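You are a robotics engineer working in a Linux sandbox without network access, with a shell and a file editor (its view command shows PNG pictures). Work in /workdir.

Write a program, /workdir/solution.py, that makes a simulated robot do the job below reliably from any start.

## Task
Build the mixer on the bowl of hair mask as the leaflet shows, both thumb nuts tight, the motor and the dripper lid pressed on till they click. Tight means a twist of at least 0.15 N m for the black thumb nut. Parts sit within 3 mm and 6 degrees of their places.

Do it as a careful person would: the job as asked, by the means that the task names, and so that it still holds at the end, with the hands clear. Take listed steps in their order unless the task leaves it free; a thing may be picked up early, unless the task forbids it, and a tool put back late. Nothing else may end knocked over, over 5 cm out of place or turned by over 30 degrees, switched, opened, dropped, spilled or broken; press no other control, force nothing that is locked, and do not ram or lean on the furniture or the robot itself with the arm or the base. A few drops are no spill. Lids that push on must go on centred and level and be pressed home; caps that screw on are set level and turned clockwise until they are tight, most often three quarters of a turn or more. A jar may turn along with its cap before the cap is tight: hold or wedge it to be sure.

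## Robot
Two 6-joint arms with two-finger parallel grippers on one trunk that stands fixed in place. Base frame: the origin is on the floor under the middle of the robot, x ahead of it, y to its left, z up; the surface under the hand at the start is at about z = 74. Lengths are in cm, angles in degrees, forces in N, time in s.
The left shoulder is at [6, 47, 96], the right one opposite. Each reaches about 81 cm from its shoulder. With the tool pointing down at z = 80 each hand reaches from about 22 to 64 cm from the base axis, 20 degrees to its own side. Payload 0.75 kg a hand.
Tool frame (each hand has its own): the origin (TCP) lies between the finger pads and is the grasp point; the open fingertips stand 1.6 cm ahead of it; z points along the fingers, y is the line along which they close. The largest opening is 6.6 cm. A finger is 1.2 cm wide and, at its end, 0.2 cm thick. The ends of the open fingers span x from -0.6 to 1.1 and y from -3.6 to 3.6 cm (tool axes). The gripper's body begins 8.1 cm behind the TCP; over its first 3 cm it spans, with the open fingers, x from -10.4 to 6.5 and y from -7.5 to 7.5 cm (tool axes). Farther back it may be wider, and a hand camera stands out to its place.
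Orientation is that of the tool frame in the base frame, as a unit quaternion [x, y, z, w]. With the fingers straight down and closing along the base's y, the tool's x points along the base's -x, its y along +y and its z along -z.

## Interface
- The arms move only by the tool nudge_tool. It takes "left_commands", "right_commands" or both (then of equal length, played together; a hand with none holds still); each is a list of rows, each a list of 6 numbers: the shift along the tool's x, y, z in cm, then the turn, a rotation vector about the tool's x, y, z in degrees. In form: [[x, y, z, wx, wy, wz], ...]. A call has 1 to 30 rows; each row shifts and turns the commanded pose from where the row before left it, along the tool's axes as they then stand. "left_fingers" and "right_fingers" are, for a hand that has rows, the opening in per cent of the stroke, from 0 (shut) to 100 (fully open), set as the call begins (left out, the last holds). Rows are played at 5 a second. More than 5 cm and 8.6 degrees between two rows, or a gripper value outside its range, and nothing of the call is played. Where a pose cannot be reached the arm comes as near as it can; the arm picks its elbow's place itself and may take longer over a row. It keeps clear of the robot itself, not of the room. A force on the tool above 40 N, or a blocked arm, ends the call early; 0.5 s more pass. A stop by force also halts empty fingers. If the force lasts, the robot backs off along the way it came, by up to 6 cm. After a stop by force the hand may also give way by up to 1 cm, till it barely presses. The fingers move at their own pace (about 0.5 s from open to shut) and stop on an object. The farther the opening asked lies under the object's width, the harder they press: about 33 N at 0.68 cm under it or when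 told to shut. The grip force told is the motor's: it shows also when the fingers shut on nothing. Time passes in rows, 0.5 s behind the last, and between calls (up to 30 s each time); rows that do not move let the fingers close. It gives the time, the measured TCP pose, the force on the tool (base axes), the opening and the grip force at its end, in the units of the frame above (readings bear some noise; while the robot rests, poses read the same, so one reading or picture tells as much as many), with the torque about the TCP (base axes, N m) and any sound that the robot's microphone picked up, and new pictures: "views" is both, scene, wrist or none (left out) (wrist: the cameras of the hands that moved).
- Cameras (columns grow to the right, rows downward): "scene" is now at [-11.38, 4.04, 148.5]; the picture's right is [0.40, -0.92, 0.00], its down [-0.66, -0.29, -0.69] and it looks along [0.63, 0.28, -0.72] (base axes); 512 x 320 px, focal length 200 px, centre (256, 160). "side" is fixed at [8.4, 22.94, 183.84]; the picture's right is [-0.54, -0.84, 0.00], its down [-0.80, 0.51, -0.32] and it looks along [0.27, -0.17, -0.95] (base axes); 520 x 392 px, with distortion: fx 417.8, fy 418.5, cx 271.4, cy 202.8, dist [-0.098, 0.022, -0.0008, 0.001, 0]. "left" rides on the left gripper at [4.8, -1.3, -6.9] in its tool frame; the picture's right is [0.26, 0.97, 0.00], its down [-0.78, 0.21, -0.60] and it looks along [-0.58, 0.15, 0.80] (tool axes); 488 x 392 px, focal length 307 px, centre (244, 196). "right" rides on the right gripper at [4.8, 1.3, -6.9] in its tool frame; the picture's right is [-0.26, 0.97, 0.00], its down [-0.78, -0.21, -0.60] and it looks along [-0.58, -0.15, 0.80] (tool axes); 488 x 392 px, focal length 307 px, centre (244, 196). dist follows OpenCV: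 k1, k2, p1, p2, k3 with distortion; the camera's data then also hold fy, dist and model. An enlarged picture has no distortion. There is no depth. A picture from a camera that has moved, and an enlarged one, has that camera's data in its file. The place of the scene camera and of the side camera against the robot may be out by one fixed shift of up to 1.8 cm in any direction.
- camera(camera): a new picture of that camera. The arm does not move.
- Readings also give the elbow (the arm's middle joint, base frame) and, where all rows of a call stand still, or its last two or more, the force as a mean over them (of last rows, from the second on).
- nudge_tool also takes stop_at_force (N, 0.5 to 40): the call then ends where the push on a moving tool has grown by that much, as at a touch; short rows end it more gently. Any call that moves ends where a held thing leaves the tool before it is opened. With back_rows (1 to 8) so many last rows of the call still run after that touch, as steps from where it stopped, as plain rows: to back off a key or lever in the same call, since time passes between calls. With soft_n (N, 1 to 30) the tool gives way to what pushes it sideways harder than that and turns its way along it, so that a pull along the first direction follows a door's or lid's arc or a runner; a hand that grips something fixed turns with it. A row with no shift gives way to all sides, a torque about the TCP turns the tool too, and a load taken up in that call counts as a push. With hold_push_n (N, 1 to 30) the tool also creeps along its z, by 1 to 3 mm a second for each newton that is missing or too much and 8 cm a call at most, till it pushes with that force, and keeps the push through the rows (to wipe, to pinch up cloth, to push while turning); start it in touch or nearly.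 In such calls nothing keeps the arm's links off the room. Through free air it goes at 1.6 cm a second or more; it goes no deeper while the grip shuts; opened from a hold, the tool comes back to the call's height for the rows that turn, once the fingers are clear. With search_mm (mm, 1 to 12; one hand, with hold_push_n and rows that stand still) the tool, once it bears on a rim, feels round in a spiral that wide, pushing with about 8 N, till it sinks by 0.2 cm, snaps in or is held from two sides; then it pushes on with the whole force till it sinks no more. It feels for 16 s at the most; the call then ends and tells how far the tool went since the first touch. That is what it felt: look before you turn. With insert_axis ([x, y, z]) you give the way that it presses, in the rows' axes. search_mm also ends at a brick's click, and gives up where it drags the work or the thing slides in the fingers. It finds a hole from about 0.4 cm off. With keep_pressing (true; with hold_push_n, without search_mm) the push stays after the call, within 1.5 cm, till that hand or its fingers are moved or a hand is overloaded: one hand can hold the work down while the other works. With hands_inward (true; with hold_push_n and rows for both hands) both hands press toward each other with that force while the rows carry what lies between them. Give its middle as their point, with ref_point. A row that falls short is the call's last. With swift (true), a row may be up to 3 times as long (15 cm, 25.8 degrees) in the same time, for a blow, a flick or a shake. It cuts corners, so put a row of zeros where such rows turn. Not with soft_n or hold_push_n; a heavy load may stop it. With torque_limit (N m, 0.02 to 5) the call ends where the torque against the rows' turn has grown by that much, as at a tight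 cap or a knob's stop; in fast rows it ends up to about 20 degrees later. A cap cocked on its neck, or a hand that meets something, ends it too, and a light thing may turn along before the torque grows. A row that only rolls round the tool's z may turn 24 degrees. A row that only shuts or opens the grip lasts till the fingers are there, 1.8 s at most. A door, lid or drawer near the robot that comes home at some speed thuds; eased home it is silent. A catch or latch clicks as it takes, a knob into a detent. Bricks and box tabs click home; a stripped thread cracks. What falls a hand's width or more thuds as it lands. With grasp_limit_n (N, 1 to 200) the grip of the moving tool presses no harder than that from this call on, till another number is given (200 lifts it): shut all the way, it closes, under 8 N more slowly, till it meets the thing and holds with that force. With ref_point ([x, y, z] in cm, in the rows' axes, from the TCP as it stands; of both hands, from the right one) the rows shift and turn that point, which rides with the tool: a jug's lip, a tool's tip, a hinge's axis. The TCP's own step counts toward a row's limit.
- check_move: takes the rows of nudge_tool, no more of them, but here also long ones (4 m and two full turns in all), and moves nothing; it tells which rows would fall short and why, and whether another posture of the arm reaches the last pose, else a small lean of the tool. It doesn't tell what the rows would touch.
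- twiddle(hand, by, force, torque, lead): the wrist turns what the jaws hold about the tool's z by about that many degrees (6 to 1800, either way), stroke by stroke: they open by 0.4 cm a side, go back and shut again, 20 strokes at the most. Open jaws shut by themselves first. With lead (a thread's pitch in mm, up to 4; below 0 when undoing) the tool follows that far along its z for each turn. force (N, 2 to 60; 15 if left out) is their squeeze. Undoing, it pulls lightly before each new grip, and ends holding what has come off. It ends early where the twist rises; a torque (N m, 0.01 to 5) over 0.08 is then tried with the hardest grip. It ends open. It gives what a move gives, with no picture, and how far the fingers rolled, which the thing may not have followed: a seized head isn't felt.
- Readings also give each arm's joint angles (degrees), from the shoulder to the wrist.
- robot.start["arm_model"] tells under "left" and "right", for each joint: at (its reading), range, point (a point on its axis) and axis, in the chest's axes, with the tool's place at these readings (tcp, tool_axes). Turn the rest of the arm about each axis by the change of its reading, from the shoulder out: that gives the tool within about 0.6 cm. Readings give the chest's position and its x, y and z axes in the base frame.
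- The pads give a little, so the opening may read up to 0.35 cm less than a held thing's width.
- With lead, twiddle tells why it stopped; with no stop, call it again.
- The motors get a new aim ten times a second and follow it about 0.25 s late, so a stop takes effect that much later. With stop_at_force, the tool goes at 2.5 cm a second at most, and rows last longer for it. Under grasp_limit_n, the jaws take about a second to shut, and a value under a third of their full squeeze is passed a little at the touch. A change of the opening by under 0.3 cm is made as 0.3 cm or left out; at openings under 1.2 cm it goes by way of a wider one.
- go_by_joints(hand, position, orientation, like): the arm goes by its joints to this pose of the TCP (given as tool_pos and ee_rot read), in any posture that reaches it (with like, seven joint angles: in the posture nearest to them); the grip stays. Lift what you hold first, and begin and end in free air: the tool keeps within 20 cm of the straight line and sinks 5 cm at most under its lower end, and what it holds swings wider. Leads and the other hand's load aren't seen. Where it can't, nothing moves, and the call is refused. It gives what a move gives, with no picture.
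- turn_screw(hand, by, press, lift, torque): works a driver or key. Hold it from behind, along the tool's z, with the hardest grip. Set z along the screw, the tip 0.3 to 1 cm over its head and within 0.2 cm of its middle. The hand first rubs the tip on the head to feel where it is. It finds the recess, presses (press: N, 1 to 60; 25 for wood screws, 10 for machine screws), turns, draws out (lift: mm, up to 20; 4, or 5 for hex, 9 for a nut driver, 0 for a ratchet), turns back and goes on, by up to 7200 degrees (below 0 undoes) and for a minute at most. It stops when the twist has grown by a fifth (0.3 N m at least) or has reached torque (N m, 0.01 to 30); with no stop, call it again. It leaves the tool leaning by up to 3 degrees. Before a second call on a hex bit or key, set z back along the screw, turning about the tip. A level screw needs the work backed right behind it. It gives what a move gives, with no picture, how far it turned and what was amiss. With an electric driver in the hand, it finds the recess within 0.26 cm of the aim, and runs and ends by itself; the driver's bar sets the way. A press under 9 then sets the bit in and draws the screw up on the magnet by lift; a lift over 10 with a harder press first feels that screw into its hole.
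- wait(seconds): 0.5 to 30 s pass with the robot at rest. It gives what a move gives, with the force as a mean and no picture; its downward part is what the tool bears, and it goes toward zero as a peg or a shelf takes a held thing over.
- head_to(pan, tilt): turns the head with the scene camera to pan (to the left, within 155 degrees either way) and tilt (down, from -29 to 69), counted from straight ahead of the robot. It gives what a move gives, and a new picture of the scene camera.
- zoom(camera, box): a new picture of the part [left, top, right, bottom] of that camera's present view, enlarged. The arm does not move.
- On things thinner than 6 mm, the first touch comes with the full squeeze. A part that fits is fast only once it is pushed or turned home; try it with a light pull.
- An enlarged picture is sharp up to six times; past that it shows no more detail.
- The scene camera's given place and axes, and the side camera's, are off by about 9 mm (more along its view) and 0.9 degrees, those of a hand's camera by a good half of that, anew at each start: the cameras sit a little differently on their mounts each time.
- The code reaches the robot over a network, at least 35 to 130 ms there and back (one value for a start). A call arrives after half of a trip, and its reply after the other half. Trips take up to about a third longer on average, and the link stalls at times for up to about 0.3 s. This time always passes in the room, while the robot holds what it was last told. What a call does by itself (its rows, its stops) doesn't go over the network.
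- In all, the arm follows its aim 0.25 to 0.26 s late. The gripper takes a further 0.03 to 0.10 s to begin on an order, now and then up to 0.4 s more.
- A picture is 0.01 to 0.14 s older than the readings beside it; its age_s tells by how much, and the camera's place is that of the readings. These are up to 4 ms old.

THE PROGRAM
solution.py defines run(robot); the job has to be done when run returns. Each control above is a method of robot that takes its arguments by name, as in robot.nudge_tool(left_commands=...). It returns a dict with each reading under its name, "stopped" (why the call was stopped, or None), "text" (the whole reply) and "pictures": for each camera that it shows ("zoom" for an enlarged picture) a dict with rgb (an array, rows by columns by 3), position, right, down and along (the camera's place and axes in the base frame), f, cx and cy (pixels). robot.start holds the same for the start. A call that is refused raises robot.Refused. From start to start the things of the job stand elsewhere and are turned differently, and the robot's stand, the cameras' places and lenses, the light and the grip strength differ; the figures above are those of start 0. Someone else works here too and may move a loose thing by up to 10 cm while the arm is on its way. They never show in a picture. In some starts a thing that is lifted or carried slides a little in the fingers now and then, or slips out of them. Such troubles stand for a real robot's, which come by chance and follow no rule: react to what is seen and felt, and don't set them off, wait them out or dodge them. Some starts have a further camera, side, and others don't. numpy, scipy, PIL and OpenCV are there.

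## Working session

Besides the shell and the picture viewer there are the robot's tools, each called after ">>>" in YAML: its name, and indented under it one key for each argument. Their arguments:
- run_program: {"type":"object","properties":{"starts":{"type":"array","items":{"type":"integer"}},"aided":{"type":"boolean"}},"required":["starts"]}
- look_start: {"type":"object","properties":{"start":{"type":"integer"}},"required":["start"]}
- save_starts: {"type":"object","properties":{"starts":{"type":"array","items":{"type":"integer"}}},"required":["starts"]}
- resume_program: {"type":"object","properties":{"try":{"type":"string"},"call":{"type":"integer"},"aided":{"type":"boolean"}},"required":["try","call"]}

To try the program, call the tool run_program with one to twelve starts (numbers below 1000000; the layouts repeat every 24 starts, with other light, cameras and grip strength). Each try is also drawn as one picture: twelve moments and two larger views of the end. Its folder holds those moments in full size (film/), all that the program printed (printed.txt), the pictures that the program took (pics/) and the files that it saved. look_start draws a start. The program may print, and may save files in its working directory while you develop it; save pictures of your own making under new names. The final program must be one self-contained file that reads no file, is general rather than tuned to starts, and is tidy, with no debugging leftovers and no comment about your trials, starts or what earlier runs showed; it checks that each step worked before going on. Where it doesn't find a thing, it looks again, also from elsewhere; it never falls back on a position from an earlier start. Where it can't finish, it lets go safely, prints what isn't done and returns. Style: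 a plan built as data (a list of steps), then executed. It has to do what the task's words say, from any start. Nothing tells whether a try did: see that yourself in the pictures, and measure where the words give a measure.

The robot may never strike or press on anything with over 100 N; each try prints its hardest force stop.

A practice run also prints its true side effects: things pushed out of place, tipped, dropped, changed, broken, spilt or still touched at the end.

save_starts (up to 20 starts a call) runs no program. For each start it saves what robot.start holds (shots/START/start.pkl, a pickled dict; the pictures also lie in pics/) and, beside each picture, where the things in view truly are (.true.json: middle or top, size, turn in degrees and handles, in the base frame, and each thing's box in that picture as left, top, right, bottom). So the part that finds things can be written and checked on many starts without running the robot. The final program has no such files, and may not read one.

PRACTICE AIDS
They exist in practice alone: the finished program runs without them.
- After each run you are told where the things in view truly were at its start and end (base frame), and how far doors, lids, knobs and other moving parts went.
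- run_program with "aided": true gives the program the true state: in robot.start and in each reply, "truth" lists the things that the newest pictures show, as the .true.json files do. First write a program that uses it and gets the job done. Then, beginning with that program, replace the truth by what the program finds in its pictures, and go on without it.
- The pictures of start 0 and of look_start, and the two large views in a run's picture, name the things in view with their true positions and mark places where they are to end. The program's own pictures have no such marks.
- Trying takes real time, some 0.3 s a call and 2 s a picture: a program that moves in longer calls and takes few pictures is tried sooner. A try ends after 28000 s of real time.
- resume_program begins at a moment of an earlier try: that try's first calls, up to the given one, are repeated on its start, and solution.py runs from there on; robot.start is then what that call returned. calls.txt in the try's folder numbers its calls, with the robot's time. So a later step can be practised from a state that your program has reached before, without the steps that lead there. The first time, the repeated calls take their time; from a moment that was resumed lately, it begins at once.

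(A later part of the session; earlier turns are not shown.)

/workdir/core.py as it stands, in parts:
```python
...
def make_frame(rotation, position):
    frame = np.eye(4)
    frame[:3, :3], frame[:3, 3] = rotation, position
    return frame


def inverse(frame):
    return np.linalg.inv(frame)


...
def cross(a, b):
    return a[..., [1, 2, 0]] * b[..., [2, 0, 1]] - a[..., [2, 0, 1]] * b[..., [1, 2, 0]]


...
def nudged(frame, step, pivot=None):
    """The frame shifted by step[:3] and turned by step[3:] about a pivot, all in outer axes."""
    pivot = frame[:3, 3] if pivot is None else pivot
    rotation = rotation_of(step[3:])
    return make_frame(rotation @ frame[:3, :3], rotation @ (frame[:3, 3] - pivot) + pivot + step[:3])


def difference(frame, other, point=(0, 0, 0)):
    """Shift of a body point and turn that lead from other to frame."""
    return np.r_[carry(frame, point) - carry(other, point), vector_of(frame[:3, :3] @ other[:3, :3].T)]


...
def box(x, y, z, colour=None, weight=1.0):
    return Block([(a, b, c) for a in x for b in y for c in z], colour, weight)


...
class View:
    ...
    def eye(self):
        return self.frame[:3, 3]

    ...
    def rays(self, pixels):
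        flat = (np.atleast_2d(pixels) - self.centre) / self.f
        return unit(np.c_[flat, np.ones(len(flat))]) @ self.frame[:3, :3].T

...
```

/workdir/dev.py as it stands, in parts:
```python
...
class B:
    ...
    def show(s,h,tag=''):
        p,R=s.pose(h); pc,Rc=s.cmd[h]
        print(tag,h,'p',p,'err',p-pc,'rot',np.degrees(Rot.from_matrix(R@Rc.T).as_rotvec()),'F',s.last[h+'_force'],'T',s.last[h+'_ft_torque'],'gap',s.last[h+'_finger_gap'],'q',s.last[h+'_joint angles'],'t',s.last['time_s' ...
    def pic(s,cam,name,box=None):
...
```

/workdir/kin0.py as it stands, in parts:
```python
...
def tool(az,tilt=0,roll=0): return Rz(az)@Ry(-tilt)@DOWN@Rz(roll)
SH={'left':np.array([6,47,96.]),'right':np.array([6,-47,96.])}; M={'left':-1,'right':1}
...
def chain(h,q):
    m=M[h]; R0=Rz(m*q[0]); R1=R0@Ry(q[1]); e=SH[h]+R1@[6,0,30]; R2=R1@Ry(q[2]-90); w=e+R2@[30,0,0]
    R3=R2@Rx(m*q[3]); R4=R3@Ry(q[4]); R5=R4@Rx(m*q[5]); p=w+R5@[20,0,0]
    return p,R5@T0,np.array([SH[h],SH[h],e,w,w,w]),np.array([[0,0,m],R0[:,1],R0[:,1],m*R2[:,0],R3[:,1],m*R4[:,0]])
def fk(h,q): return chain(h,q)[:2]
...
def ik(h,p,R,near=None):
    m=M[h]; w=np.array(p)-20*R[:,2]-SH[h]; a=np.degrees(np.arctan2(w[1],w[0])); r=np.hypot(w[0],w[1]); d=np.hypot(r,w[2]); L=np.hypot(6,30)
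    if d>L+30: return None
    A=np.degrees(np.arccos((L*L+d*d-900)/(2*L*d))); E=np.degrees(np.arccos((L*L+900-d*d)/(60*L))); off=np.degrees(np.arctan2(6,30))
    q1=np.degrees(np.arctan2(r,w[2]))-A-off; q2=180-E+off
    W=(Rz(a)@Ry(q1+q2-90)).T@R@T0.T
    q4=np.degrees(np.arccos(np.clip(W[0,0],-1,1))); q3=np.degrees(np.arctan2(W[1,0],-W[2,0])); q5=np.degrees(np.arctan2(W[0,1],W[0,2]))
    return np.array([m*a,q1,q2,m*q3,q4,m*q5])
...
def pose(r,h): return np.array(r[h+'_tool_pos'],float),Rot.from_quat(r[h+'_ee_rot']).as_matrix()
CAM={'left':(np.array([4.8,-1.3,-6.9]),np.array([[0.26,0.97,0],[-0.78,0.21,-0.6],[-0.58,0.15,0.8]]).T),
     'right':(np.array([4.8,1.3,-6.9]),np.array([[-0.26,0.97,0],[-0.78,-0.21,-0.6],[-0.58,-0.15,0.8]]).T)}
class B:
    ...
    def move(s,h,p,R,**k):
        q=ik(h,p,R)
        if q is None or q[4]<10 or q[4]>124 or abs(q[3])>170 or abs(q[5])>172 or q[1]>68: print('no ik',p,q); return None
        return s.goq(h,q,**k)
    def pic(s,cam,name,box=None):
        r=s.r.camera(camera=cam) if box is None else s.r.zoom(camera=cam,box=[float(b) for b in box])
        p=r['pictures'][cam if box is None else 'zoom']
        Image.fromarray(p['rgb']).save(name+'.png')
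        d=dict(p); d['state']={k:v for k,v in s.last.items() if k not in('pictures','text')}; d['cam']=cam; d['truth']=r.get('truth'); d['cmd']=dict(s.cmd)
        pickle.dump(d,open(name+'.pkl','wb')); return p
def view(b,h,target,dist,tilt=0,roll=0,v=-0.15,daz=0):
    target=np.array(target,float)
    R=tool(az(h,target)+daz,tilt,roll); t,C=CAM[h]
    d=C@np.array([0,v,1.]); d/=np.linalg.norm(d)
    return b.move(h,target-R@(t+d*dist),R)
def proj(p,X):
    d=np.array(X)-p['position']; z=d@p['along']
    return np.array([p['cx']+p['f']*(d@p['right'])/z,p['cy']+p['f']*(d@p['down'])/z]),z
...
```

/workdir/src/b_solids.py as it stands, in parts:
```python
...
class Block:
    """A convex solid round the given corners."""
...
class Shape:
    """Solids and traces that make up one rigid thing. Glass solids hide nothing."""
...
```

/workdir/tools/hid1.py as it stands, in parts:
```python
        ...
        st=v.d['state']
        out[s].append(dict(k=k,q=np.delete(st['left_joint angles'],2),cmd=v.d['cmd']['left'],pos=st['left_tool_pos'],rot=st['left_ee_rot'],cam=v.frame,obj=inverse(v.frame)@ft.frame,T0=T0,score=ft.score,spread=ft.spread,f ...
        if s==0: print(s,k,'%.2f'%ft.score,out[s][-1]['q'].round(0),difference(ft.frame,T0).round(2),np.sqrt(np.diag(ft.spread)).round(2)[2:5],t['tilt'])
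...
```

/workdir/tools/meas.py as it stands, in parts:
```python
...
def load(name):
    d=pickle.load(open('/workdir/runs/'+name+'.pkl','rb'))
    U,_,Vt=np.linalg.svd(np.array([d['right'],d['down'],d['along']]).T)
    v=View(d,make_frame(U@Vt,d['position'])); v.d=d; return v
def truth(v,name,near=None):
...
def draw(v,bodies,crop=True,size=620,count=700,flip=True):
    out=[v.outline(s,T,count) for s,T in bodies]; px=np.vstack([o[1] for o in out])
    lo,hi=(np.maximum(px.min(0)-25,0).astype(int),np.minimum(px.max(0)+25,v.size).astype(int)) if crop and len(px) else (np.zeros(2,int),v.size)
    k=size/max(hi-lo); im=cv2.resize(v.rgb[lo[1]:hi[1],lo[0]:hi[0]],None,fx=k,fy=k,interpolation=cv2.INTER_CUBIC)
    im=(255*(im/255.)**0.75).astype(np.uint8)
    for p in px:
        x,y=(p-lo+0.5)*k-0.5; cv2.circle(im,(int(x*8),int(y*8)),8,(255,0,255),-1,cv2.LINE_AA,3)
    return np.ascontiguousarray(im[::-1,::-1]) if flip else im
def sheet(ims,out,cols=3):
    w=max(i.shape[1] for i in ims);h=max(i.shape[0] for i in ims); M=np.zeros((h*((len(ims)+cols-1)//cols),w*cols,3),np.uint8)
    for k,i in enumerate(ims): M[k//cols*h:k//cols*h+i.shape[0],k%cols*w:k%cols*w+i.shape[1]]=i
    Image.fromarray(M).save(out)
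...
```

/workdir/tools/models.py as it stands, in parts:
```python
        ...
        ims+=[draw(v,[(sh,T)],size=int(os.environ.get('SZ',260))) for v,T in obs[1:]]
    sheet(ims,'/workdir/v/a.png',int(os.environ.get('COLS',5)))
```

```bash
cd /workdir; cat > tools/hid2.py <<'E'
import sys; sys.path.insert(0,'/workdir/tools')
from meas import *
import kin0
from scipy.optimize import least_squares
D=pickle.load(open('/workdir/v/hid.pkl','rb'))
def grav(q):
    p,R,P,A=kin0.chain('left',q); s,e,w=P[0],P[2],P[3]
    ms=[(0.8,s+(e-s)*.65,1),(0.32,e+(w-e)*.35,2),(0.41,e+(w-e)*.8,3),(0.115,w+(p-w)*.2,4),(0.85,w+(p-w)*.5+R@[-1,0,0],5)]
    return np.array([sum(np.cross(c-P[j],[0,0,-9.81*m])@A[j]/100 for m,c,l in ms if l>=j) for j in range(6)])
def run(s,use,verbose=False):
    d=[x for x in D[s] if x['score']>0.45]
    tools=[make_frame(Rotation.from_quat(x['rot']).as_matrix(),x['pos']) for x in d]
    X=inverse(tools[0])@d[0]['cam']
    Q=[kin0.ik('left',T[:3,3],T[:3,:3]) for T in tools]; G=[grav(q) for q in Q]; lag=[q-x['cmd'] for q,x in zip(Q,d)]
    pri=dict(off=np.full(6,2.),cam=np.r_[[.4]*3,[.5]*3],lid=np.r_[.05,.05,.05,.03,.03,.4],comp=np.r_[0,1,1,1,2,0.],back=np.full(6,.5),base=np.r_[[.3]*3,[.3]*3],gain=np.full(6,.02),lagk=np.full(6,1.),sc=np.r_[.01],sin=np.full(6,1.),cos=np.full(6,1.),dirn=np.full(6,.5))
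    keys=[k for k in pri if k in use]; sizes=np.cumsum([0]+[len(pri[k]) for k in keys])
    def unpack(z):
        p={k:np.zeros(len(v)) for k,v in pri.items()}
        for k,a,b in zip(keys,sizes,sizes[1:]): p[k]=z[a:b]*pri[k]
        return p
    def errs(p):
        E=[]
        for i,(x,q,g,l) in enumerate(zip(d,Q,G,lag)):
            dr=np.sign(q-Q[i-1]) if i else 0*q
            qq=q+p['off']+p['comp']*g+p['back']*np.tanh(g/.03)+p['gain']*(q-np.mean(Q,0))+p['lagk']*l+p['sin']*np.sin(np.radians(q))+p['cos']*np.cos(np.radians(q))+p['dirn']*dr
            a,R=kin0.fk('left',qq); C=nudged(make_frame(R,a),p['base'],kin0.SH['left'])@nudged(X,p['cam'])
            O=x['obj'].copy(); O[:3,3]*=1+p['sc'][0]
            E.append(difference(C@O,nudged(x['T0'],p['lid'])))
        return np.array(E)
    W=[np.linalg.cholesky(np.linalg.inv(x['spread']+np.diag([.02]*3+[.05]*3)**2)).T for x in d]
    r=least_squares(lambda z:np.r_[np.concatenate([w@e for w,e in zip(W,errs(unpack(z)))]),z],np.zeros(sizes[-1]))
    p=unpack(r.x); E=errs(p)
    print(s,len(d),use[3:],'cost %.0f'%(2*r.cost),'rms',np.sqrt((E**2).mean(0)))
    if verbose:
        for k in keys: print('    ',k,p[k])
    return p,E
B=['off','cam','lid']
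for s in (0,4,7):
    run(s,B); run(s,B+['comp'],True); run(s,B+['comp','back']); run(s,B+['comp','base']); run(s,B+['comp','gain']);run(s,B+['comp','dirn']); run(s,B+['comp','sc']); run(s,B+['comp','back','base','gain','lagk','sc','dirn'],True)
E
time python3 tools/hid2.py
```

```text
0 24 [] cost 91 rms [0.02 0.02 0.03 0.13 0.06 0.08]
0 24 ['comp'] cost 63 rms [0.02 0.02 0.02 0.11 0.08 0.09]
     off [-0.57 -0.96  0.71  1.5  -0.79 -3.25]
     cam [ 0.22  0.24 -0.27 -0.55 -0.15  0.17]
     lid [ 0.07 -0.02  0.    0.03  0.01  0.65]
     comp [-0.    0.06 -0.07  0.72  0.36  0.  ]
0 24 ['comp', 'back'] cost 62 rms [0.02 0.02 0.02 0.12 0.08 0.09]
0 24 ['comp', 'base'] cost 52 rms [0.02 0.02 0.02 0.09 0.06 0.09]
0 24 ['comp', 'gain'] cost 61 rms [0.02 0.02 0.02 0.12 0.09 0.08]
0 24 ['comp', 'dirn'] cost 60 rms [0.02 0.02 0.02 0.12 0.08 0.09]
0 24 ['comp', 'sc'] cost 62 rms [0.02 0.02 0.02 0.12 0.08 0.09]
0 24 ['comp', 'back', 'base', 'gain', 'lagk', 'sc', 'dirn'] cost 39 rms [0.01 0.01 0.02 0.09 0.06 0.08]
     off [-0.31 -0.67 -0.01  1.49 -0.78 -3.31]
     cam [ 0.2   0.24 -0.22 -0.58 -0.14  0.17]
     lid [ 0.01 -0.01 -0.    0.   -0.    0.31]
     comp [ 0.    0.07  0.03 -0.06  0.02 -0.  ]
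     back [-0.   -0.04 -0.    0.03 -0.    0.03]
     base [-0.21  0.26  0.12 -0.19  0.08  0.01]
     gain [ 0.  0.  0.  0. -0.  0.]
     lagk [-0.07 -0.08 -0.08 -0.11 -0.07  0.01]
     sc [0.]
     dirn [-0.   -0.04 -0.02 -0.02 -0.01 -0.05]
4 24 [] cost 112 rms [0.03 0.03 0.02 0.08 0.1  0.07]
4 24 ['comp'] cost 86 rms [0.02 0.02 0.02 0.1  0.1  0.07]
     off [-0.68 -0.82  1.29  1.82 -0.69  3.82]
     cam [ 0.17  0.37  0.69  0.17  0.33 -0.29]
     lid [ 0.03 -0.01  0.01  0.02  0.01  0.27]
     comp [ 0.    0.05 -0.2   0.5   0.19  0.  ]
4 24 ['comp', 'back'] cost 84 rms [0.02 0.02 0.02 0.1  0.1  0.07]
4 24 ['comp', 'base'] cost 81 rms [0.02 0.02 0.02 0.08 0.09 0.07]
4 24 ['comp', 'gain'] cost 82 rms [0.02 0.02 0.02 0.11 0.1  0.05]
4 24 ['comp', 'dirn'] cost 76 rms [0.02 0.02 0.02 0.11 0.09 0.07]
4 24 ['comp', 'sc'] cost 86 rms [0.02 0.02 0.02 0.1  0.1  0.07]
4 24 ['comp', 'back', 'base', 'gain', 'lagk', 'sc', 'dirn'] cost 61 rms [0.02 0.02 0.01 0.09 0.08 0.05]
     off [-0.62 -0.8   0.78  1.81 -0.65  3.65]
     cam [ 0.17  0.39  0.57  0.17  0.37 -0.29]
     lid [ 0.01 -0.    0.    0.    0.    0.05]
     comp [ 0.    0.14 -0.22  0.16  0.01  0.  ]
     back [-0.   -0.05  0.05  0.04 -0.01 -0.  ]
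     base [-0.24  0.09 -0.01 -0.14 -0.2   0.01]
     gain [-0.   -0.01  0.    0.    0.    0.  ]
     lagk [-0.01 -0.02 -0.01 -0.04 -0.02 -0.06]
     sc [0.]
     dirn [ 0.01 -0.02 -0.03  0.01 -0.04 -0.04]
7 24 [] cost 78 rms [0.02 0.02 0.02 0.13 0.07 0.09]
7 24 ['comp'] cost 74 rms [0.02 0.02 0.02 0.13 0.07 0.09]
     off [-0.84 -0.18  0.58  2.36 -0.62  1.28]
     cam [-0.04 -0.01 -0.3  -0.18 -0.27 -0.08]
     lid [ 0.02 -0.01 -0.    0.03 -0.    0.5 ]
     comp [ 0.   -0.   -0.04 -0.23 -0.1   0.  ]
7 24 ['comp', 'back'] cost 70 rms [0.02 0.02 0.02 0.13 0.07 0.09]
7 24 ['comp', 'base'] cost 64 rms [0.02 0.02 0.02 0.09 0.08 0.08]
7 24 ['comp', 'gain'] cost 71 rms [0.02 0.02 0.02 0.13 0.07 0.08]
7 24 ['comp', 'dirn'] cost 67 rms [0.02 0.02 0.01 0.13 0.07 0.09]
7 24 ['comp', 'sc'] cost 74 rms [0.02 0.02 0.02 0.13 0.08 0.09]
7 24 ['comp', 'back', 'base', 'gain', 'lagk', 'sc', 'dirn'] cost 42 rms [0.01 0.01 0.02 0.1  0.06 0.08]
     off [-0.69 -0.33  0.3   2.35 -0.44  1.1 ]
     cam [-0.04 -0.01 -0.3  -0.25 -0.23 -0.07]
     lid [ 0.   -0.    0.    0.    0.    0.19]
     comp [ 0.    0.01  0.   -0.64 -0.42 -0.  ]
     back [ 0.   -0.02  0.02 -0.    0.03  0.  ]
     base [-0.01  0.16 -0.1  -0.25  0.05  0.02]
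     gain [-0.   -0.   -0.   -0.01 -0.   -0.  ]
     lagk [-0.1  -0.07 -0.1  -0.12 -0.11 -0.18]
     sc [-0.]
     dirn [-0.01 -0.03 -0.03 -0.03 -0.02 -0.04]
real	0m17.812s
user	0m19.469s
sys	0m0.056s
```

```bash
cd /workdir; cat > /tmp/c.py <<'E'
import sys; sys.path.insert(0,'/workdir/tools')
from meas import *
ims=[]
for n in ('007_start0/fl100','007_start0/fl40'):
    v=load(n); im=cv2.resize(v.rgb[90:],None,fx=1.9,fy=1.9,interpolation=cv2.INTER_CUBIC); im=(255*(im/255.)**0.5).astype(np.uint8)
    for x in range(0,488,50): cv2.putText(im,str(x),(int(x*1.9),12),0,.4,(255,0,0)); cv2.line(im,(int(x*1.9),0),(int(x*1.9),8),(255,0,0))
    for y in range(100,392,50): cv2.putText(im,str(y),(0,int((y-90)*1.9)),0,.4,(255,0,0))
    ims.append(im); print(v.d['state']['left_finger_gap'],v.d['state']['left_ee_rot'],v.d['right'],v.d['position'],v.d['state']['left_tool_pos'])
sheet(ims,'/workdir/v/a.png',1)
for f in (100,70,40,15,0): print([load('007_start%d/f%s%d'%(s,h[0],f)).d['state'][h+'_finger_gap'] for s in (0,4,7) for h in ('left','right')])
print(load('007_start0/fl40').d['state'])
E
python3 /tmp/c.py | cut -c1-1500
```

```text
6.59 [0.176, 0.984, 0.0, -0.003] [ 0.095  0.996 -0.001] [ 31.36  25.3  114.53] [36.19, 24.88, 107.54]
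2.59 [0.174, 0.985, -0.001, -0.004] [ 0.089  0.996 -0.001] [ 31.19  25.3  114.54] [36.02, 24.93, 107.54]
[6.59, 6.59, 6.59, 6.59, 6.59, 6.59]
[4.59, 4.59, 4.61, 4.61, 4.6, 4.6]
[2.59, 2.59, 2.59, 2.59, 2.6, 2.6]
[1.0, 1.0, 0.99, 0.99, 1.01, 1.01]
[0.0, 0.0, 0.0, 0.0, 0.0, 0.0]
{'stopped': None, 'time_s': 183.3, 'left_tool_pos': [36.02, 24.93, 107.54], 'left_ee_rot': [0.174, 0.985, -0.001, -0.004], 'left_force': [10.8, -8.1, 3.8], 'left_mean force': [8.86, -6.57, 3.69], 'left_ft_torque': [0.16, 0.12, 0.02], 'left_finger_gap': 2.59, 'left_grip_force': 0.0, 'left_joint angles': [36.2, 2.9, 0.0, 83.6, 0.3, 94.0, 16.2], 'left_elbow': [12.0, 42.6, 125.7], 'right_tool_pos': [29.91, -44.82, 104.97], 'right_ee_rot': [0.0, 1.0, 0.006, 0.0], 'right_force': [3.1, 1.1, 1.5], 'right_mean force': [2.92, 0.97, 0.97], 'right_ft_torque': [-0.13, 0.1, 0.01], 'right_finger_gap': 4.59, 'right_grip_force': 0.0, 'right_joint angles': [4.6, -22.5, 0.0, 114.5, 0.7, 88.0, 4.5], 'right_elbow': [-0.0, -47.52, 125.98], "left joints allow a turn about the tool's z of": [190.0, -150.0], 'chest position': [0.01, -0.01, 95.99], 'chest axes': [[1.0, 0.0, 0.0], [0.0, 1.0, 0.0], [0.0, 0.0, 1.0]], 'head pan, tilt': [23.5, 46.3], 'truth': [{'name': 'mixer bowl', 'centre': [46.6, 19.0, 78.4], 'size': [15.6, 15.6, 8.8], 'yaw': -99.0, 'tilt': 0, 'foot_top_z': [74.0, 82.8]}, {'name': 'wire beater', 'centre': [34.2, 56.9, 80.0], 'size': [4.2, 4.2, 10.4], 'yaw': -25.0, 'tilt': 0, 'foot_top_z': [74.8, 85.2]}, {'name': 'orange gear', 'centre': [33.9, -25.6, 75.4], 'size': [4.3, 4.3, 1.6], 'yaw': 122.0, 'tilt': 17, 'foot_top_z': [73.8, 77.0]}, {'name': 'wire beater', 'centre': [35.0, 37.4, 80.0], 'size': [4.2, 4.2, 10.4], 'yaw': -135.0, 'tilt': 0, 'foot_top_z': [74.8, 85.2]}, {'name': 'grey bus
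```

View /workdir/v/a.png

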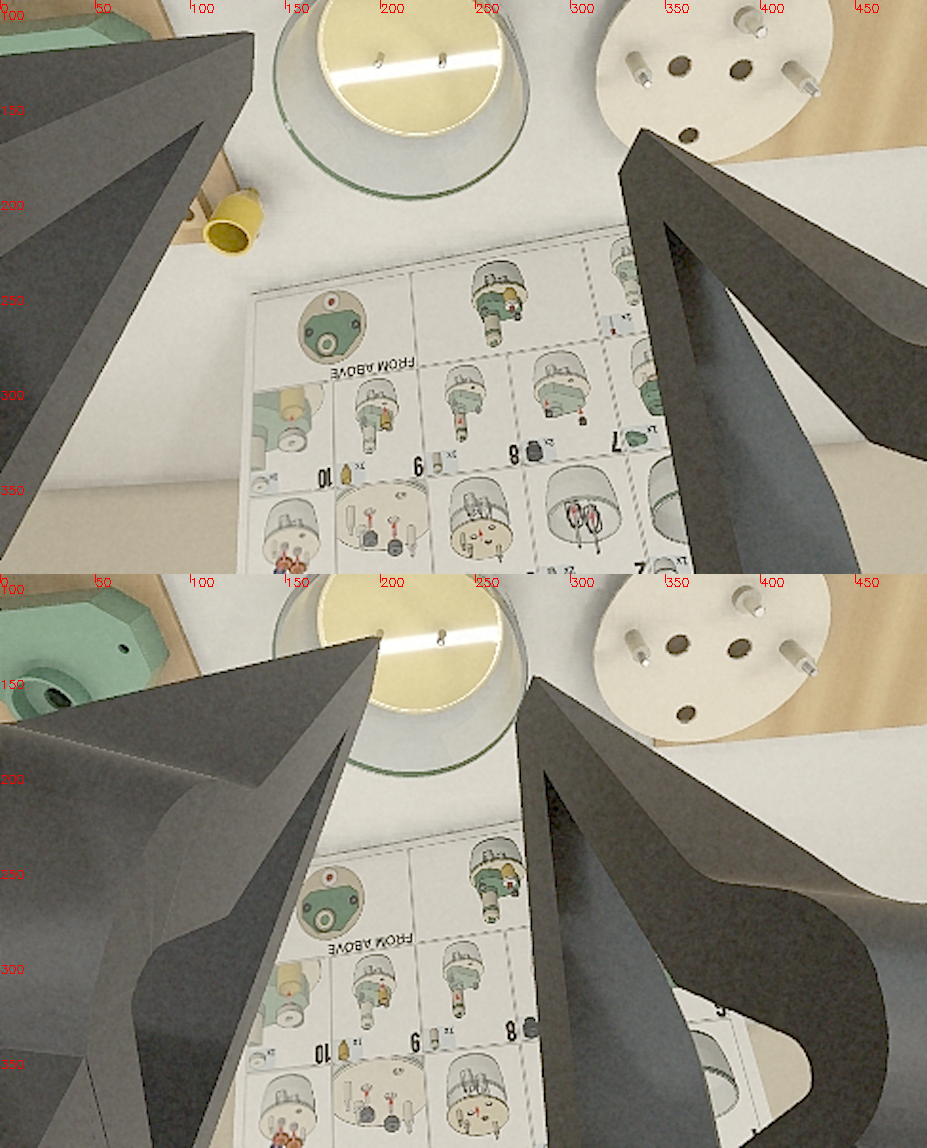

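```bash
cd /workdir; cat > /tmp/c.py <<'E'
import sys; sys.path.insert(0,'/workdir/tools')
from meas import *
import kin0
v=load('007_start0/fl100'); t,C=kin0.CAM['left']; U,_,Vt=np.linalg.svd(C); v.frame=nudged(make_frame(U@Vt,t),np.array([.2,.24,-.22,-.58,-.14,.17]))
def tri(obs):
    A=np.zeros((3,3));b=np.zeros(3)
    for px,s,g in obs:
        r=v.rays(np.array(px,float))[0]; e=v.eye-[0,s*g/2,0]
        if s<0: r=r*[1,-1,1]; e=e*[1,-1,1]
        M=np.eye(3)-np.outer(r,r); A+=M; b+=M@e
    return np.linalg.solve(A,b)
print('near tip',tri([((132.5,107),-1,6.59),((199,123.5),-1,2.59),((338,157.5),1,6.59),((281,144),1,2.59)]))
print('far tip',tri([((133,138),-1,6.59),((326,181),1,6.59),((272,167),1,2.59)]))
print('pocket tip',tri([((107,154),-1,6.59),((183,172),-1,2.59),((350,206),1,6.59),((286,192),1,2.59)]))
print('inner knee',tri([((457,321),1,6.59),((352,303),1,2.59),((120,271),-1,2.59)]))
print('outer knee',tri([((475,270),1,6.59),((372,250),1,2.59),((134,203),-1,2.59)]))
def on_pad(px,s,g,y=0):
    r=v.rays(np.array(px,float))[0]; return v.eye+r*(s*(g/2+y)-v.eye[1])/r[1]
for p in [(326,181),(364,391),(338,157.5),(457,321),(488,333)]: print(p,on_pad(p,1,6.59))
for p in [(133,138),(0,383),(132.5,107),(0,167),(0,225)]: print(p,on_pad(p,-1,6.59))
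for p in [(275,391),(462,262),(488,264),(467,340),(430,257)]: print(p,[on_pad(p,1,2.59,y) for y in (0,1.5,2.5)])
E
python3 /tmp/c.py | cut -c1-1500
```

```text
near tip [0.89 0.03 1.74]
far tip [ 0.02 -0.05  1.56]
pocket tip [ 0.33  0.15 -0.15]
inner knee [ 1.1   0.57 -4.16]
outer knee [ 2.    0.56 -3.73]
(326, 181) [-0.06  3.3   1.66]
(364, 391) [-1.37  3.3  -4.42]
(338, 157.5) [0.9  3.3  1.66]
(457, 321) [ 1.57  3.3  -4.51]
(488, 333) [ 1.91  3.3  -4.88]
(133, 138) [-0.19 -3.29  1.87]
(0, 383) [-0.76 -3.29 -5.12]
(132.5, 107) [ 0.97 -3.29  1.63]
(0, 167) [ 2.47 -3.29 -4.06]
(0, 225) [ 1.75 -3.29 -4.29]
(275, 391) [array([-1.4 ,  1.29, -4.59]), array([-5.48,  2.79, -2.98]), array([-8.2,  3.8, -1.9])]
(462, 262) [array([ 3.5 ,  1.29, -5.37]), array([ 2.55,  2.79, -4.25]), array([ 1.91,  3.8 , -3.51])]
(488, 264) [array([ 3.67,  1.29, -5.53]), array([ 2.82,  2.79, -4.51]), array([ 2.26,  3.8 , -3.84])]
(467, 340) [array([ 3.13,  1.29, -5.87]), array([ 1.94,  2.79, -5.07]), array([ 1.15,  3.8 , -4.53])]
(430, 257) [array([ 3.26,  1.29, -5.1 ]), array([ 2.16,  2.8 , -3.82]), array([ 1.42,  3.8 , -2.96])]
```

```bash
cd /workdir; cat > solution.py <<'E'
import sys,os,time
sys.path.insert(0,'/workdir')
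from kin0 import *
def run(robot):
    b=B(robot)
    b.move('left',[36,25,112],tool(-20))
    P=np.array([42,-3,100.])
    for roll in (0,90):
        b.move('right',P,tool(50,90,roll),f=40,still=3)
        c=P-4*tool(50,90,0)[:,2]
        view(b,'left',c,28,10,0,-0.25,0); b.pic('left','g%d_a'%roll)
        view(b,'left',c,26,-25,0,-0.25,0); b.pic('left','g%d_b'%roll)
    b.move('left',[36,25,112],tool(-20))
    b.move('right',P,tool(70,90,0),f=35,still=3)
    for nm,R in (('opp',tool(-90,90,90)),('top',tool(-20,0,0))):
        for d in (10,6,4,3,2,1,0):
            if nm=='top' and d<2: break
            r=b.move('left',P-d*R[:,2],R,f=60,still=3)
            if r is None: continue
            print(nm,d,np.array(r['left_tool_pos'])-(P-d*R[:,2]),np.array(r['right_tool_pos'])-P,r['stopped'],r['text'][:200].replace('\n',' | ') if d<3 else '')
        b.pic('left',nm); b.pic('right',nm+'r')
        b.move('left',P-10*R[:,2],R)
E
```

```text
(no output)
```

>>> run_program:
  starts: [0]
  aided: true

```text
start 0: the program ran to its end; ended at 29 s after 21 calls; force stops 0; side effects: none; picture: runs/009_start0/film.png
truly, at the start (base frame, cm): mixer bowl middle [46.6, 19.0, 78.4], turned -99.0 degrees; wire beater middle [34.2, 56.9, 80.0], turned -25.0 degrees; orange gear middle [33.9, -25.6, 75.4], turned 122.0 degrees; wire beater middle [35.0, 37.4, 80.0], turned -135.0 degrees; grey bush middle [41.6, 59.8, 75.5], turned -95.0 degrees; orange gear middle [57.9, -23.8, 75.6], turned 105.0 degrees; bowl lid middle [50.5, 39.7, 77.5], turned 78.0 degrees; blue gear middle [37.4, -6.7, 76.1], turned 91.0 degrees; gear cover middle [45.4, -6.2, 77.2], turned -92.0 degrees; oil dripper middle [57.8, 2.2, 77.1], turned 139.0 degrees; red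 drip pin middle [57.3, -18.1, 78.7], turned -92.0 degrees; black thumb nut middle [55.7, -14.8, 75.8], turned -109.0 degrees; black thumb nut middle [37.0, -1.3, 75.8], turned -4.0 degrees; cordless motor middle [47.2, -23.2, 77.0], turned 74.0 degrees; dripper lid middle [60.6, -12.1, 75.5], turned -97.0 degrees; parts board middle [46.5, -11.7, 77.3], turned -92.0 degrees
truly, at the end (base frame, cm): mixer bowl middle [46.6, 19.0, 78.4], turned -99.0 degrees; wire beater middle [34.2, 56.9, 80.0], turned -25.0 degrees; orange gear middle [33.9, -25.6, 75.4], turned 122.0 degrees; wire beater middle [35.0, 37.4, 80.0], turned -135.0 degrees; grey bush middle [41.6, 59.8, 75.5], turned -95.0 degrees; orange gear middle [57.9, -23.8, 75.6], turned 105.0 degrees; bowl lid middle [50.5, 39.7, 77.5], turned 78.0 degrees; blue gear middle [37.4, -6.7, 76.1], turned 91.0 degrees; gear cover middle [45.4, -6.2, 77.2], turned -92.0 degrees; oil dripper middle [57.8, 2.2, 77.1], turned 139.0 degrees; red drip pin middle [57.3, -18.1, 78.7], turned -92.0 degrees; black thumb nut middle [55.7, -14.8, 75.8], turned -109.0 degrees; black thumb nut middle [37.0, -1.3, 75.8], turned -4.0 degrees; cordless motor middle [47.2, -23.2, 77.0], turned 74.0 degrees; dripper lid middle [60.6, -12.1, 75.5], turned -97.0 degrees; parts board middle [46.5, -11.7, 77.3], turned -92.0 degrees
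no ik [ 42.  -3. 100.] [  51.1    20.94  115.88 -178.5    46.83  178.97]
no ik [ 33.56   0.72 117.66] None
no ik [ 39.92  -9.02 117.57] None
no ik [ 42.  -3. 100.] [  51.1    20.94  115.88 -178.5    46.83  -91.03]
no ik [ 33.56   0.72 117.66] None
no ik [ 39.92  -9.02 117.57] None
opp 10 [-0.12 -0.14  0.56] [0.23 0.08 0.24] None 
opp 6 [-0.24 -0.01  0.18] [0.22 0.08 0.22] None 
opp 4 [-0.28  0.08  0.15] [0.22 0.08 0.2 ] None 
opp 3 [-0.17  0.13  0.21] [0.21 0.08 0.19] None 
opp 2 [-0.19  0.07  0.23] [0.21 0.08 0.17] None time_s: 24.4 | left_tool_pos: [41.81, -0.93, 100.23] | left_ee_rot: [0.707, -0.003, 0.001, 0.708] | left_force: [-8.0, 7.8, 2.8] | left_mean force: [-8.18, 7.53, 2.96] | left_ft_torque: [-0.16, -0.1, -0.28] | lef
opp 1 [-0.27 -0.05  0.28] [0.21 0.08 0.16] None time_s: 25.7 | left_tool_pos: [41.73, -2.05, 100.28] | left_ee_rot: [0.707, -0.004, 0.001, 0.708] | left_force: [-8.2, 8.2, 2.8] | left_mean force: [-8.02, 8.26, 2.79] | left_ft_torque: [-0.16, -0.11, -0.34] | le
opp 0 [-0.23 -0.03  0.22] [0.2  0.1  0.12] None time_s: 27.1 | left_tool_pos: [41.77, -3.03, 100.22] | left_ee_rot: [0.707, -0.003, 0.001, 0.707] | left_force: [-7.4, 7.3, 2.8] | left_mean force: [-8.55, 8.34, 2.77] | left_ft_torque: [-0.17, -0.09, -0.32] | le
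no ik [ 42.  -3. 110.] None
no ik [ 42.  -3. 106.] None
no ik [ 42.  -3. 104.] None
no ik [ 42.  -3. 103.] None
no ik [ 42.  -3. 102.] None
no ik [ 42.  -3. 110.] None
```

```bash
cd /workdir; cat > solution.py <<'E'
import sys,os,time
sys.path.insert(0,'/workdir')
from kin0 import *
def run(robot):
    b=B(robot)
    b.move('left',[36,45,112],tool(0))
    robot.head_to(pan=-10,tilt=42)
    sc=robot.camera(camera='scene')['pictures']['scene']
    P=np.array([30,0,108.])
    k=0
    for R,f in ((tool(90,90,0),100),(tool(90,90,45),100),(tool(90,90,-45),20),(tool(90,90,-135),100),(tool(90,90,135),20)):
        if b.move('right',P,R,f=f,still=3) is None: continue
        u,z=proj(sc,P-8*R[:,2]); w=15*sc['f']/z
        b.pic('scene','g%d'%k,[u[0]-w,u[1]-w*.8,u[0]+w,u[1]+w*.8]); k+=1
    robot.camera(camera='scene')
E
```

```text
(no output)
```

>>> run_program:
  starts: [0]
  aided: true

```text
start 0: the program ran to its end; ended at 24 s after 13 calls; force stops 0; side effects: none; picture: runs/010_start0/film.png
truly, at the start (base frame, cm): mixer bowl middle [46.6, 19.0, 78.4], turned -99.0 degrees; wire beater middle [34.2, 56.9, 80.0], turned -25.0 degrees; orange gear middle [33.9, -25.6, 75.4], turned 122.0 degrees; wire beater middle [35.0, 37.4, 80.0], turned -135.0 degrees; grey bush middle [41.6, 59.8, 75.5], turned -95.0 degrees; orange gear middle [57.9, -23.8, 75.6], turned 105.0 degrees; bowl lid middle [50.5, 39.7, 77.5], turned 78.0 degrees; blue gear middle [37.4, -6.7, 76.1], turned 91.0 degrees; gear cover middle [45.4, -6.2, 77.2], turned -92.0 degrees; oil dripper middle [57.8, 2.2, 77.1], turned 139.0 degrees; red drip pin middle [57.3, -18.1, 78.7], turned -92.0 degrees; black thumb nut middle [55.7, -14.8, 75.8], turned -109.0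 degrees; black thumb nut middle [37.0, -1.3, 75.8], turned -4.0 degrees; cordless motor middle [47.2, -23.2, 77.0], turned 74.0 degrees; dripper lid middle [60.6, -12.1, 75.5], turned -97.0 degrees; parts board middle [46.5, -11.7, 77.3], turned -92.0 degrees
truly, at the end (base frame, cm): mixer bowl middle [46.6, 19.0, 78.4], turned -99.0 degrees; wire beater middle [34.2, 56.9, 80.0], turned -25.0 degrees; grey bush middle [27.8, 43.2, 74.9], turned -39.0 degrees; orange gear middle [33.9, -25.6, 75.4], turned 122.0 degrees; wire beater middle [35.0, 37.4, 80.0], turned -135.0 degrees; grey bush middle [41.6, 59.8, 75.5], turned -95.0 degrees; orange gear middle [57.9, -23.8, 75.6], turned 105.0 degrees; bowl lid middle [50.5, 39.7, 77.5], turned 78.0 degrees; blue gear middle [37.4, -6.7, 76.1], turned 91.0 degrees; gear cover middle [45.4, -6.2, 77.2], turned -92.0 degrees; oil dripper middle [57.8, 2.2, 77.1], turned 139.0 degrees; red drip pin middle [57.3, -18.1, 78.7], turned -92.0 degrees; black thumb nut middle [55.7, -14.8, 75.8], turned -109.0 degrees; black thumb nut middle [37.0, -1.3, 75.8], turned -4.0 degrees; cordless motor middle [47.2, -23.2, 77.0], turned 74.0 degrees; dripper lid middle [60.6, -12.1, 75.5], turned -97.0 degrees
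no ik [ 30.   0. 108.] [  48.37    9.92  113.48  121.77   51.4  -179.79]
```

```bash
cd /workdir; cat > /tmp/c.py <<'E'
import sys,glob; sys.path.insert(0,'/workdir/tools')
from meas import *
def hand(gap):
    P=[]
    for s in (1,-1):
        P.append(Block([(x,s*(gap/2+y),z) for z,xs,ys in ((1.62,(-.1,.92),(0,.2)),(-3.8,(-1.3,2.2),(0,3.6)),(-8.1,(-2,3),(0,4.1))) for x in xs for y in ys],'black'))
    return Shape(*P,box((-10.4,6.5),(-7.5,7.5),(-11.1,-8.1)))
ims=[]
for f in sorted(glob.glob('/workdir/runs/010_start0/g*.pkl')):
    v=load(f[14:-4]); st=v.d['state']; T=make_frame(Rotation.from_quat(st['right_ee_rot']).as_matrix(),st['right_tool_pos'])
    v.rgb=(255*(v.rgb/255.)**.6).astype(np.uint8)
    ims.append(draw(v,[(hand(st['right_finger_gap']),T)],crop=False,size=520,flip=False,count=250))
sheet(ims,'/workdir/v/a.png',3)
E
python3 /tmp/c.py
```

```text
(no output)
```

View /workdir/v/a.png

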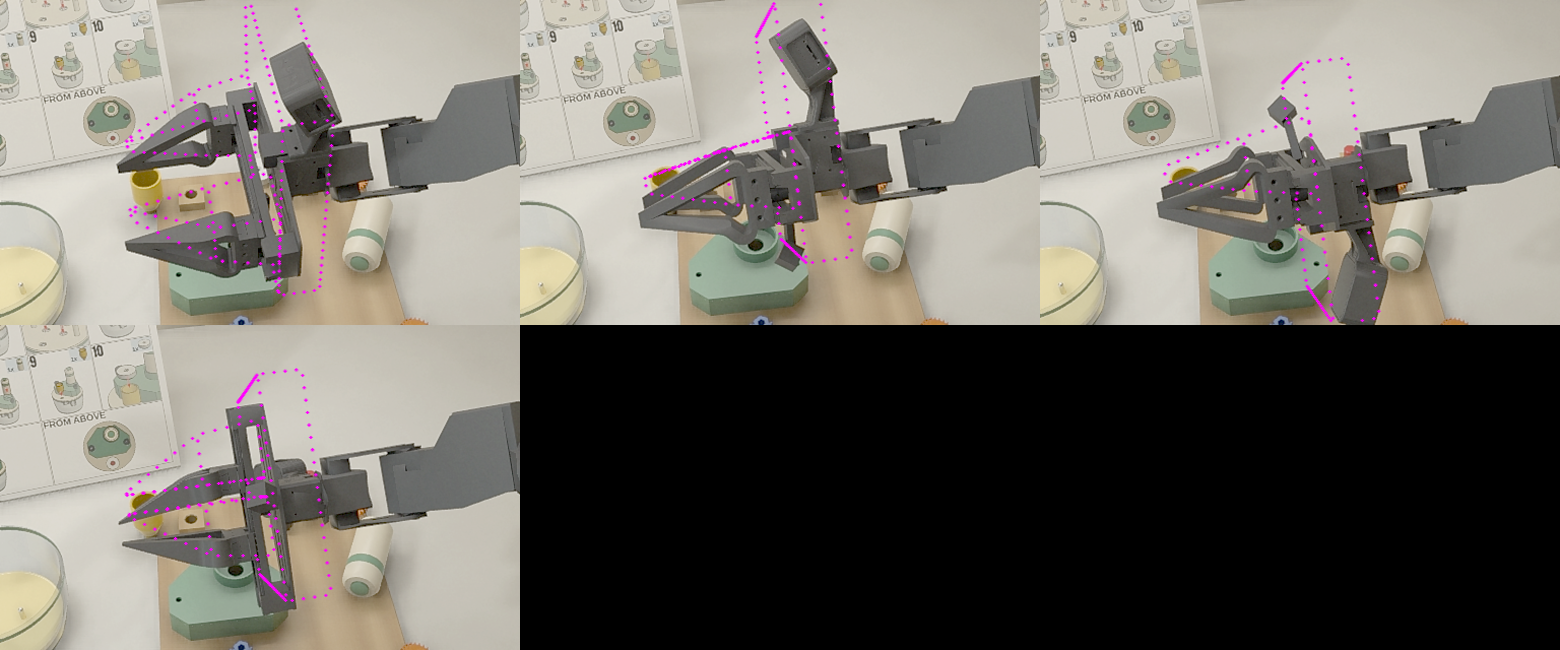

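```bash
cd /workdir; cat > /tmp/c.py <<'E'
import sys,glob; sys.path.insert(0,'/workdir/tools')
from meas import *
import kin0
np.set_printoptions(precision=2,suppress=True,linewidth=200)
for s in (0,4,7):
    L=pickle.load(open('/workdir/runs/007_start%d/log.pkl'%s,'rb'))[1:]
    Q=np.array([kin0.ik('left',*kin0.pose(r,'left')) for h,c,r in L]); C=np.array([c for h,c,r in L])
    for j in range(6):
        a=slice(14*j,14*j+15)
        if s==0: print('cmd',j,C[a,j]-C[14*j,j])
        print('lag',j,(C-Q)[a,j])
    d=np.sign(C[85:109]-C[84:108]); lag=(C-Q)[85:109]
    print('big + ',[ '%.2f/%.2f'%(lag[d[:,j]>0,j].mean(),lag[d[:,j]>0,j].std()) for j in range(6)])
    print('big - ',[ '%.2f/%.2f'%(lag[d[:,j]<0,j].mean(),lag[d[:,j]<0,j].std()) for j in range(6)])
E
python3 /tmp/c.py
```

```text
cmd 0 [ 0.    0.6   0.75  0.9   0.75  0.6   0.45  0.3   0.15  0.   -0.6  -0.3   0.    0.3   0.  ]
lag 0 [ 0.03  0.32  0.33  0.35  0.19  0.14  0.07  0.11  0.11 -0.02 -0.19  0.14  0.43  0.35  0.04]
cmd 1 [ 0.    1.    1.25  1.5   1.25  1.    0.75  0.5   0.25  0.   -1.   -0.5   0.    0.5   0.  ]
lag 1 [-0.52  0.42  0.47  0.51  0.25 -0.   -0.33 -0.49 -0.75 -0.91 -0.7  -0.18  0.33  0.69  0.11]
cmd 2 [ 0.    1.    1.25  1.5   1.25  1.    0.75  0.5   0.25  0.   -1.   -0.5   0.    0.5   0.  ]
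lag 2 [-0.21  0.36  0.07  0.14 -0.11 -0.42 -0.57 -0.39 -0.17 -0.47 -0.38  0.1   0.07  0.45 -0.05]
cmd 3 [ 0.   1.2  1.5  1.8  1.5  1.2  0.9  0.6  0.3 -0.  -1.2 -0.6 -0.   0.6 -0. ]
lag 3 [-0.47 -0.33 -0.14 -0.34 -0.64 -0.58 -0.63 -0.49 -0.54 -0.84 -0.48 -0.27 -0.47  0.02 -0.58]
cmd 4 [ 0.   1.2  1.5  1.8  1.5  1.2  0.9  0.6  0.3  0.  -1.2 -0.6  0.   0.6  0. ]
lag 4 [ 0.07  0.43  0.28  0.28 -0.02 -0.06 -0.15 -0.15  0.21 -0.07  0.04  0.34  0.11  0.74  0.11]
cmd 5 [ 0.   1.2  1.5  1.8  1.5  1.2  0.9  0.6  0.3  0.  -1.2 -0.6  0.   0.6  0. ]
lag 5 [ 0.07  0.78  1.1   0.45  0.04  0.08 -0.08 -0.2  -0.03 -0.04  0.02  0.56  0.41  1.    0.4 ]
big +  ['0.15/0.14', '0.15/0.58', '0.25/0.18', '-0.79/0.19', '0.13/0.67', '0.49/0.27']
big -  ['-0.06/0.16', '-0.99/0.18', '-0.27/1.23', '-0.94/0.24', '-0.10/0.22', '0.18/0.24']
lag 0 [ 0.31  0.58  0.45  0.41  0.25  0.11 -0.03 -0.   -0.1  -0.06  0.11  0.41  0.57  0.55  0.25]
lag 1 [-0.36  0.66  0.43  0.68  0.39  0.11 -0.08 -0.32 -0.57 -0.79 -0.82 -0.31  0.18  0.66  0.16]
lag 2 [-0.29  0.64  0.1   0.02 -0.23 -0.48 -0.72 -0.73 -0.49 -0.68 -0.83 -0.23  0.07  0.21 -0.21]
lag 3 [-0.47 -0.41 -0.11 -0.2  -0.5  -0.8  -0.74 -0.57 -0.87 -0.81 -0.59 -0.35 -0.22 -0.32 -0.92]
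lag 4 [ 0.31  0.18  0.48  0.58  0.28 -0.02  0.27 -0.03  0.5   0.2   0.24  0.78  0.28  0.41  0.27]
lag 5 [ 0.18  0.46  0.23  0.04  0.08 -0.21 -0.29 -0.34 -0.17 -0.47 -0.28  0.32  0.09  0.11 -0.11]
big +  ['0.15/0.15', '0.40/0.30', '-0.06/0.25', '-0.68/0.18', '0.58/0.31', '0.28/0.30']
big -  ['-0.04/0.13', '-1.01/0.20', '-1.06/0.40', '-0.89/0.18', '0.18/0.24', '0.03/0.31']
lag 0 [ 0.04  0.3   0.33  0.47  0.32  0.12 -0.03  0.01  0.12  0.04  0.03  0.36  0.42  0.39  0.12]
lag 1 [-0.38  0.35  0.28  0.44  0.17 -0.1  -0.33 -0.62 -0.86 -0.73 -1.04 -0.46  0.04  0.16 -0.33]
lag 2 [-0.03  0.34  0.34  0.32  0.05 -0.25 -0.47 -0.55 -0.33 -0.48 -0.35  0.17  0.31  0.2  -0.27]
lag 3 [-0.37 -0.12 -0.07 -0.13 -0.4  -0.45 -0.75 -0.33 -0.63 -0.23 -0.59 -0.22 -0.37 -0.1  -0.56]
lag 4 [-0.05  0.05  0.35  0.25 -0.05 -0.38 -0.66 -0.53 -0.28 -0.45 -0.38  0.11  0.56  0.22 -0.37]
lag 5 [-0.05  0.08  0.15  0.34  0.04 -0.15 -0.33 -0.16  0.29 -0.01 -0.05  0.18  0.36  0.28 -0.09]
big +  ['0.24/0.12', '0.10/0.32', '0.30/0.26', '-0.66/0.16', '0.12/0.23', '0.52/0.34']
big -  ['-0.04/0.14', '-0.97/0.24', '-0.45/0.29', '-0.84/0.28', '-0.31/0.22', '0.11/0.23']
```

```bash
cd /workdir; cat > /tmp/c.py <<'E'
import sys,glob; sys.path.insert(0,'/workdir/tools')
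from meas import *
import kin0
np.set_printoptions(precision=2,suppress=True,linewidth=200)
for s in (0,):
    L=pickle.load(open('/workdir/runs/007_start%d/log.pkl'%s,'rb'))[1:]
    Q=np.array([kin0.ik('left',*kin0.pose(r,'left')) for h,c,r in L]); C=np.array([c for h,c,r in L])
    for i in list(range(0,16))+list(range(56,72)): print(i,C[i]-C[0],Q[i]-C[0],np.array(L[i][2]['left_tool_pos']),L[i][2]['time_s'],L[i][2]['left_mean force'])
    R=np.array([r['right_tool_pos'] for h,c,r in L]); print(R[::10].T)
E
python3 /tmp/c.py
```

```text
Traceback (most recent call last):
  File "/tmp/c.py", line 8, in <module>
    for i in list(range(0,16))+list(range(56,72)): print(i,C[i]-C[0],Q[i]-C[0],np.array(L[i][2]['left_tool_pos']),L[i][2]['time_s'],L[i][2]['left_mean force'])
                                                                                                                                    ~~~~~~~^^^^^^^^^^^^^^^^^^^
KeyError: 'left_mean force'
```

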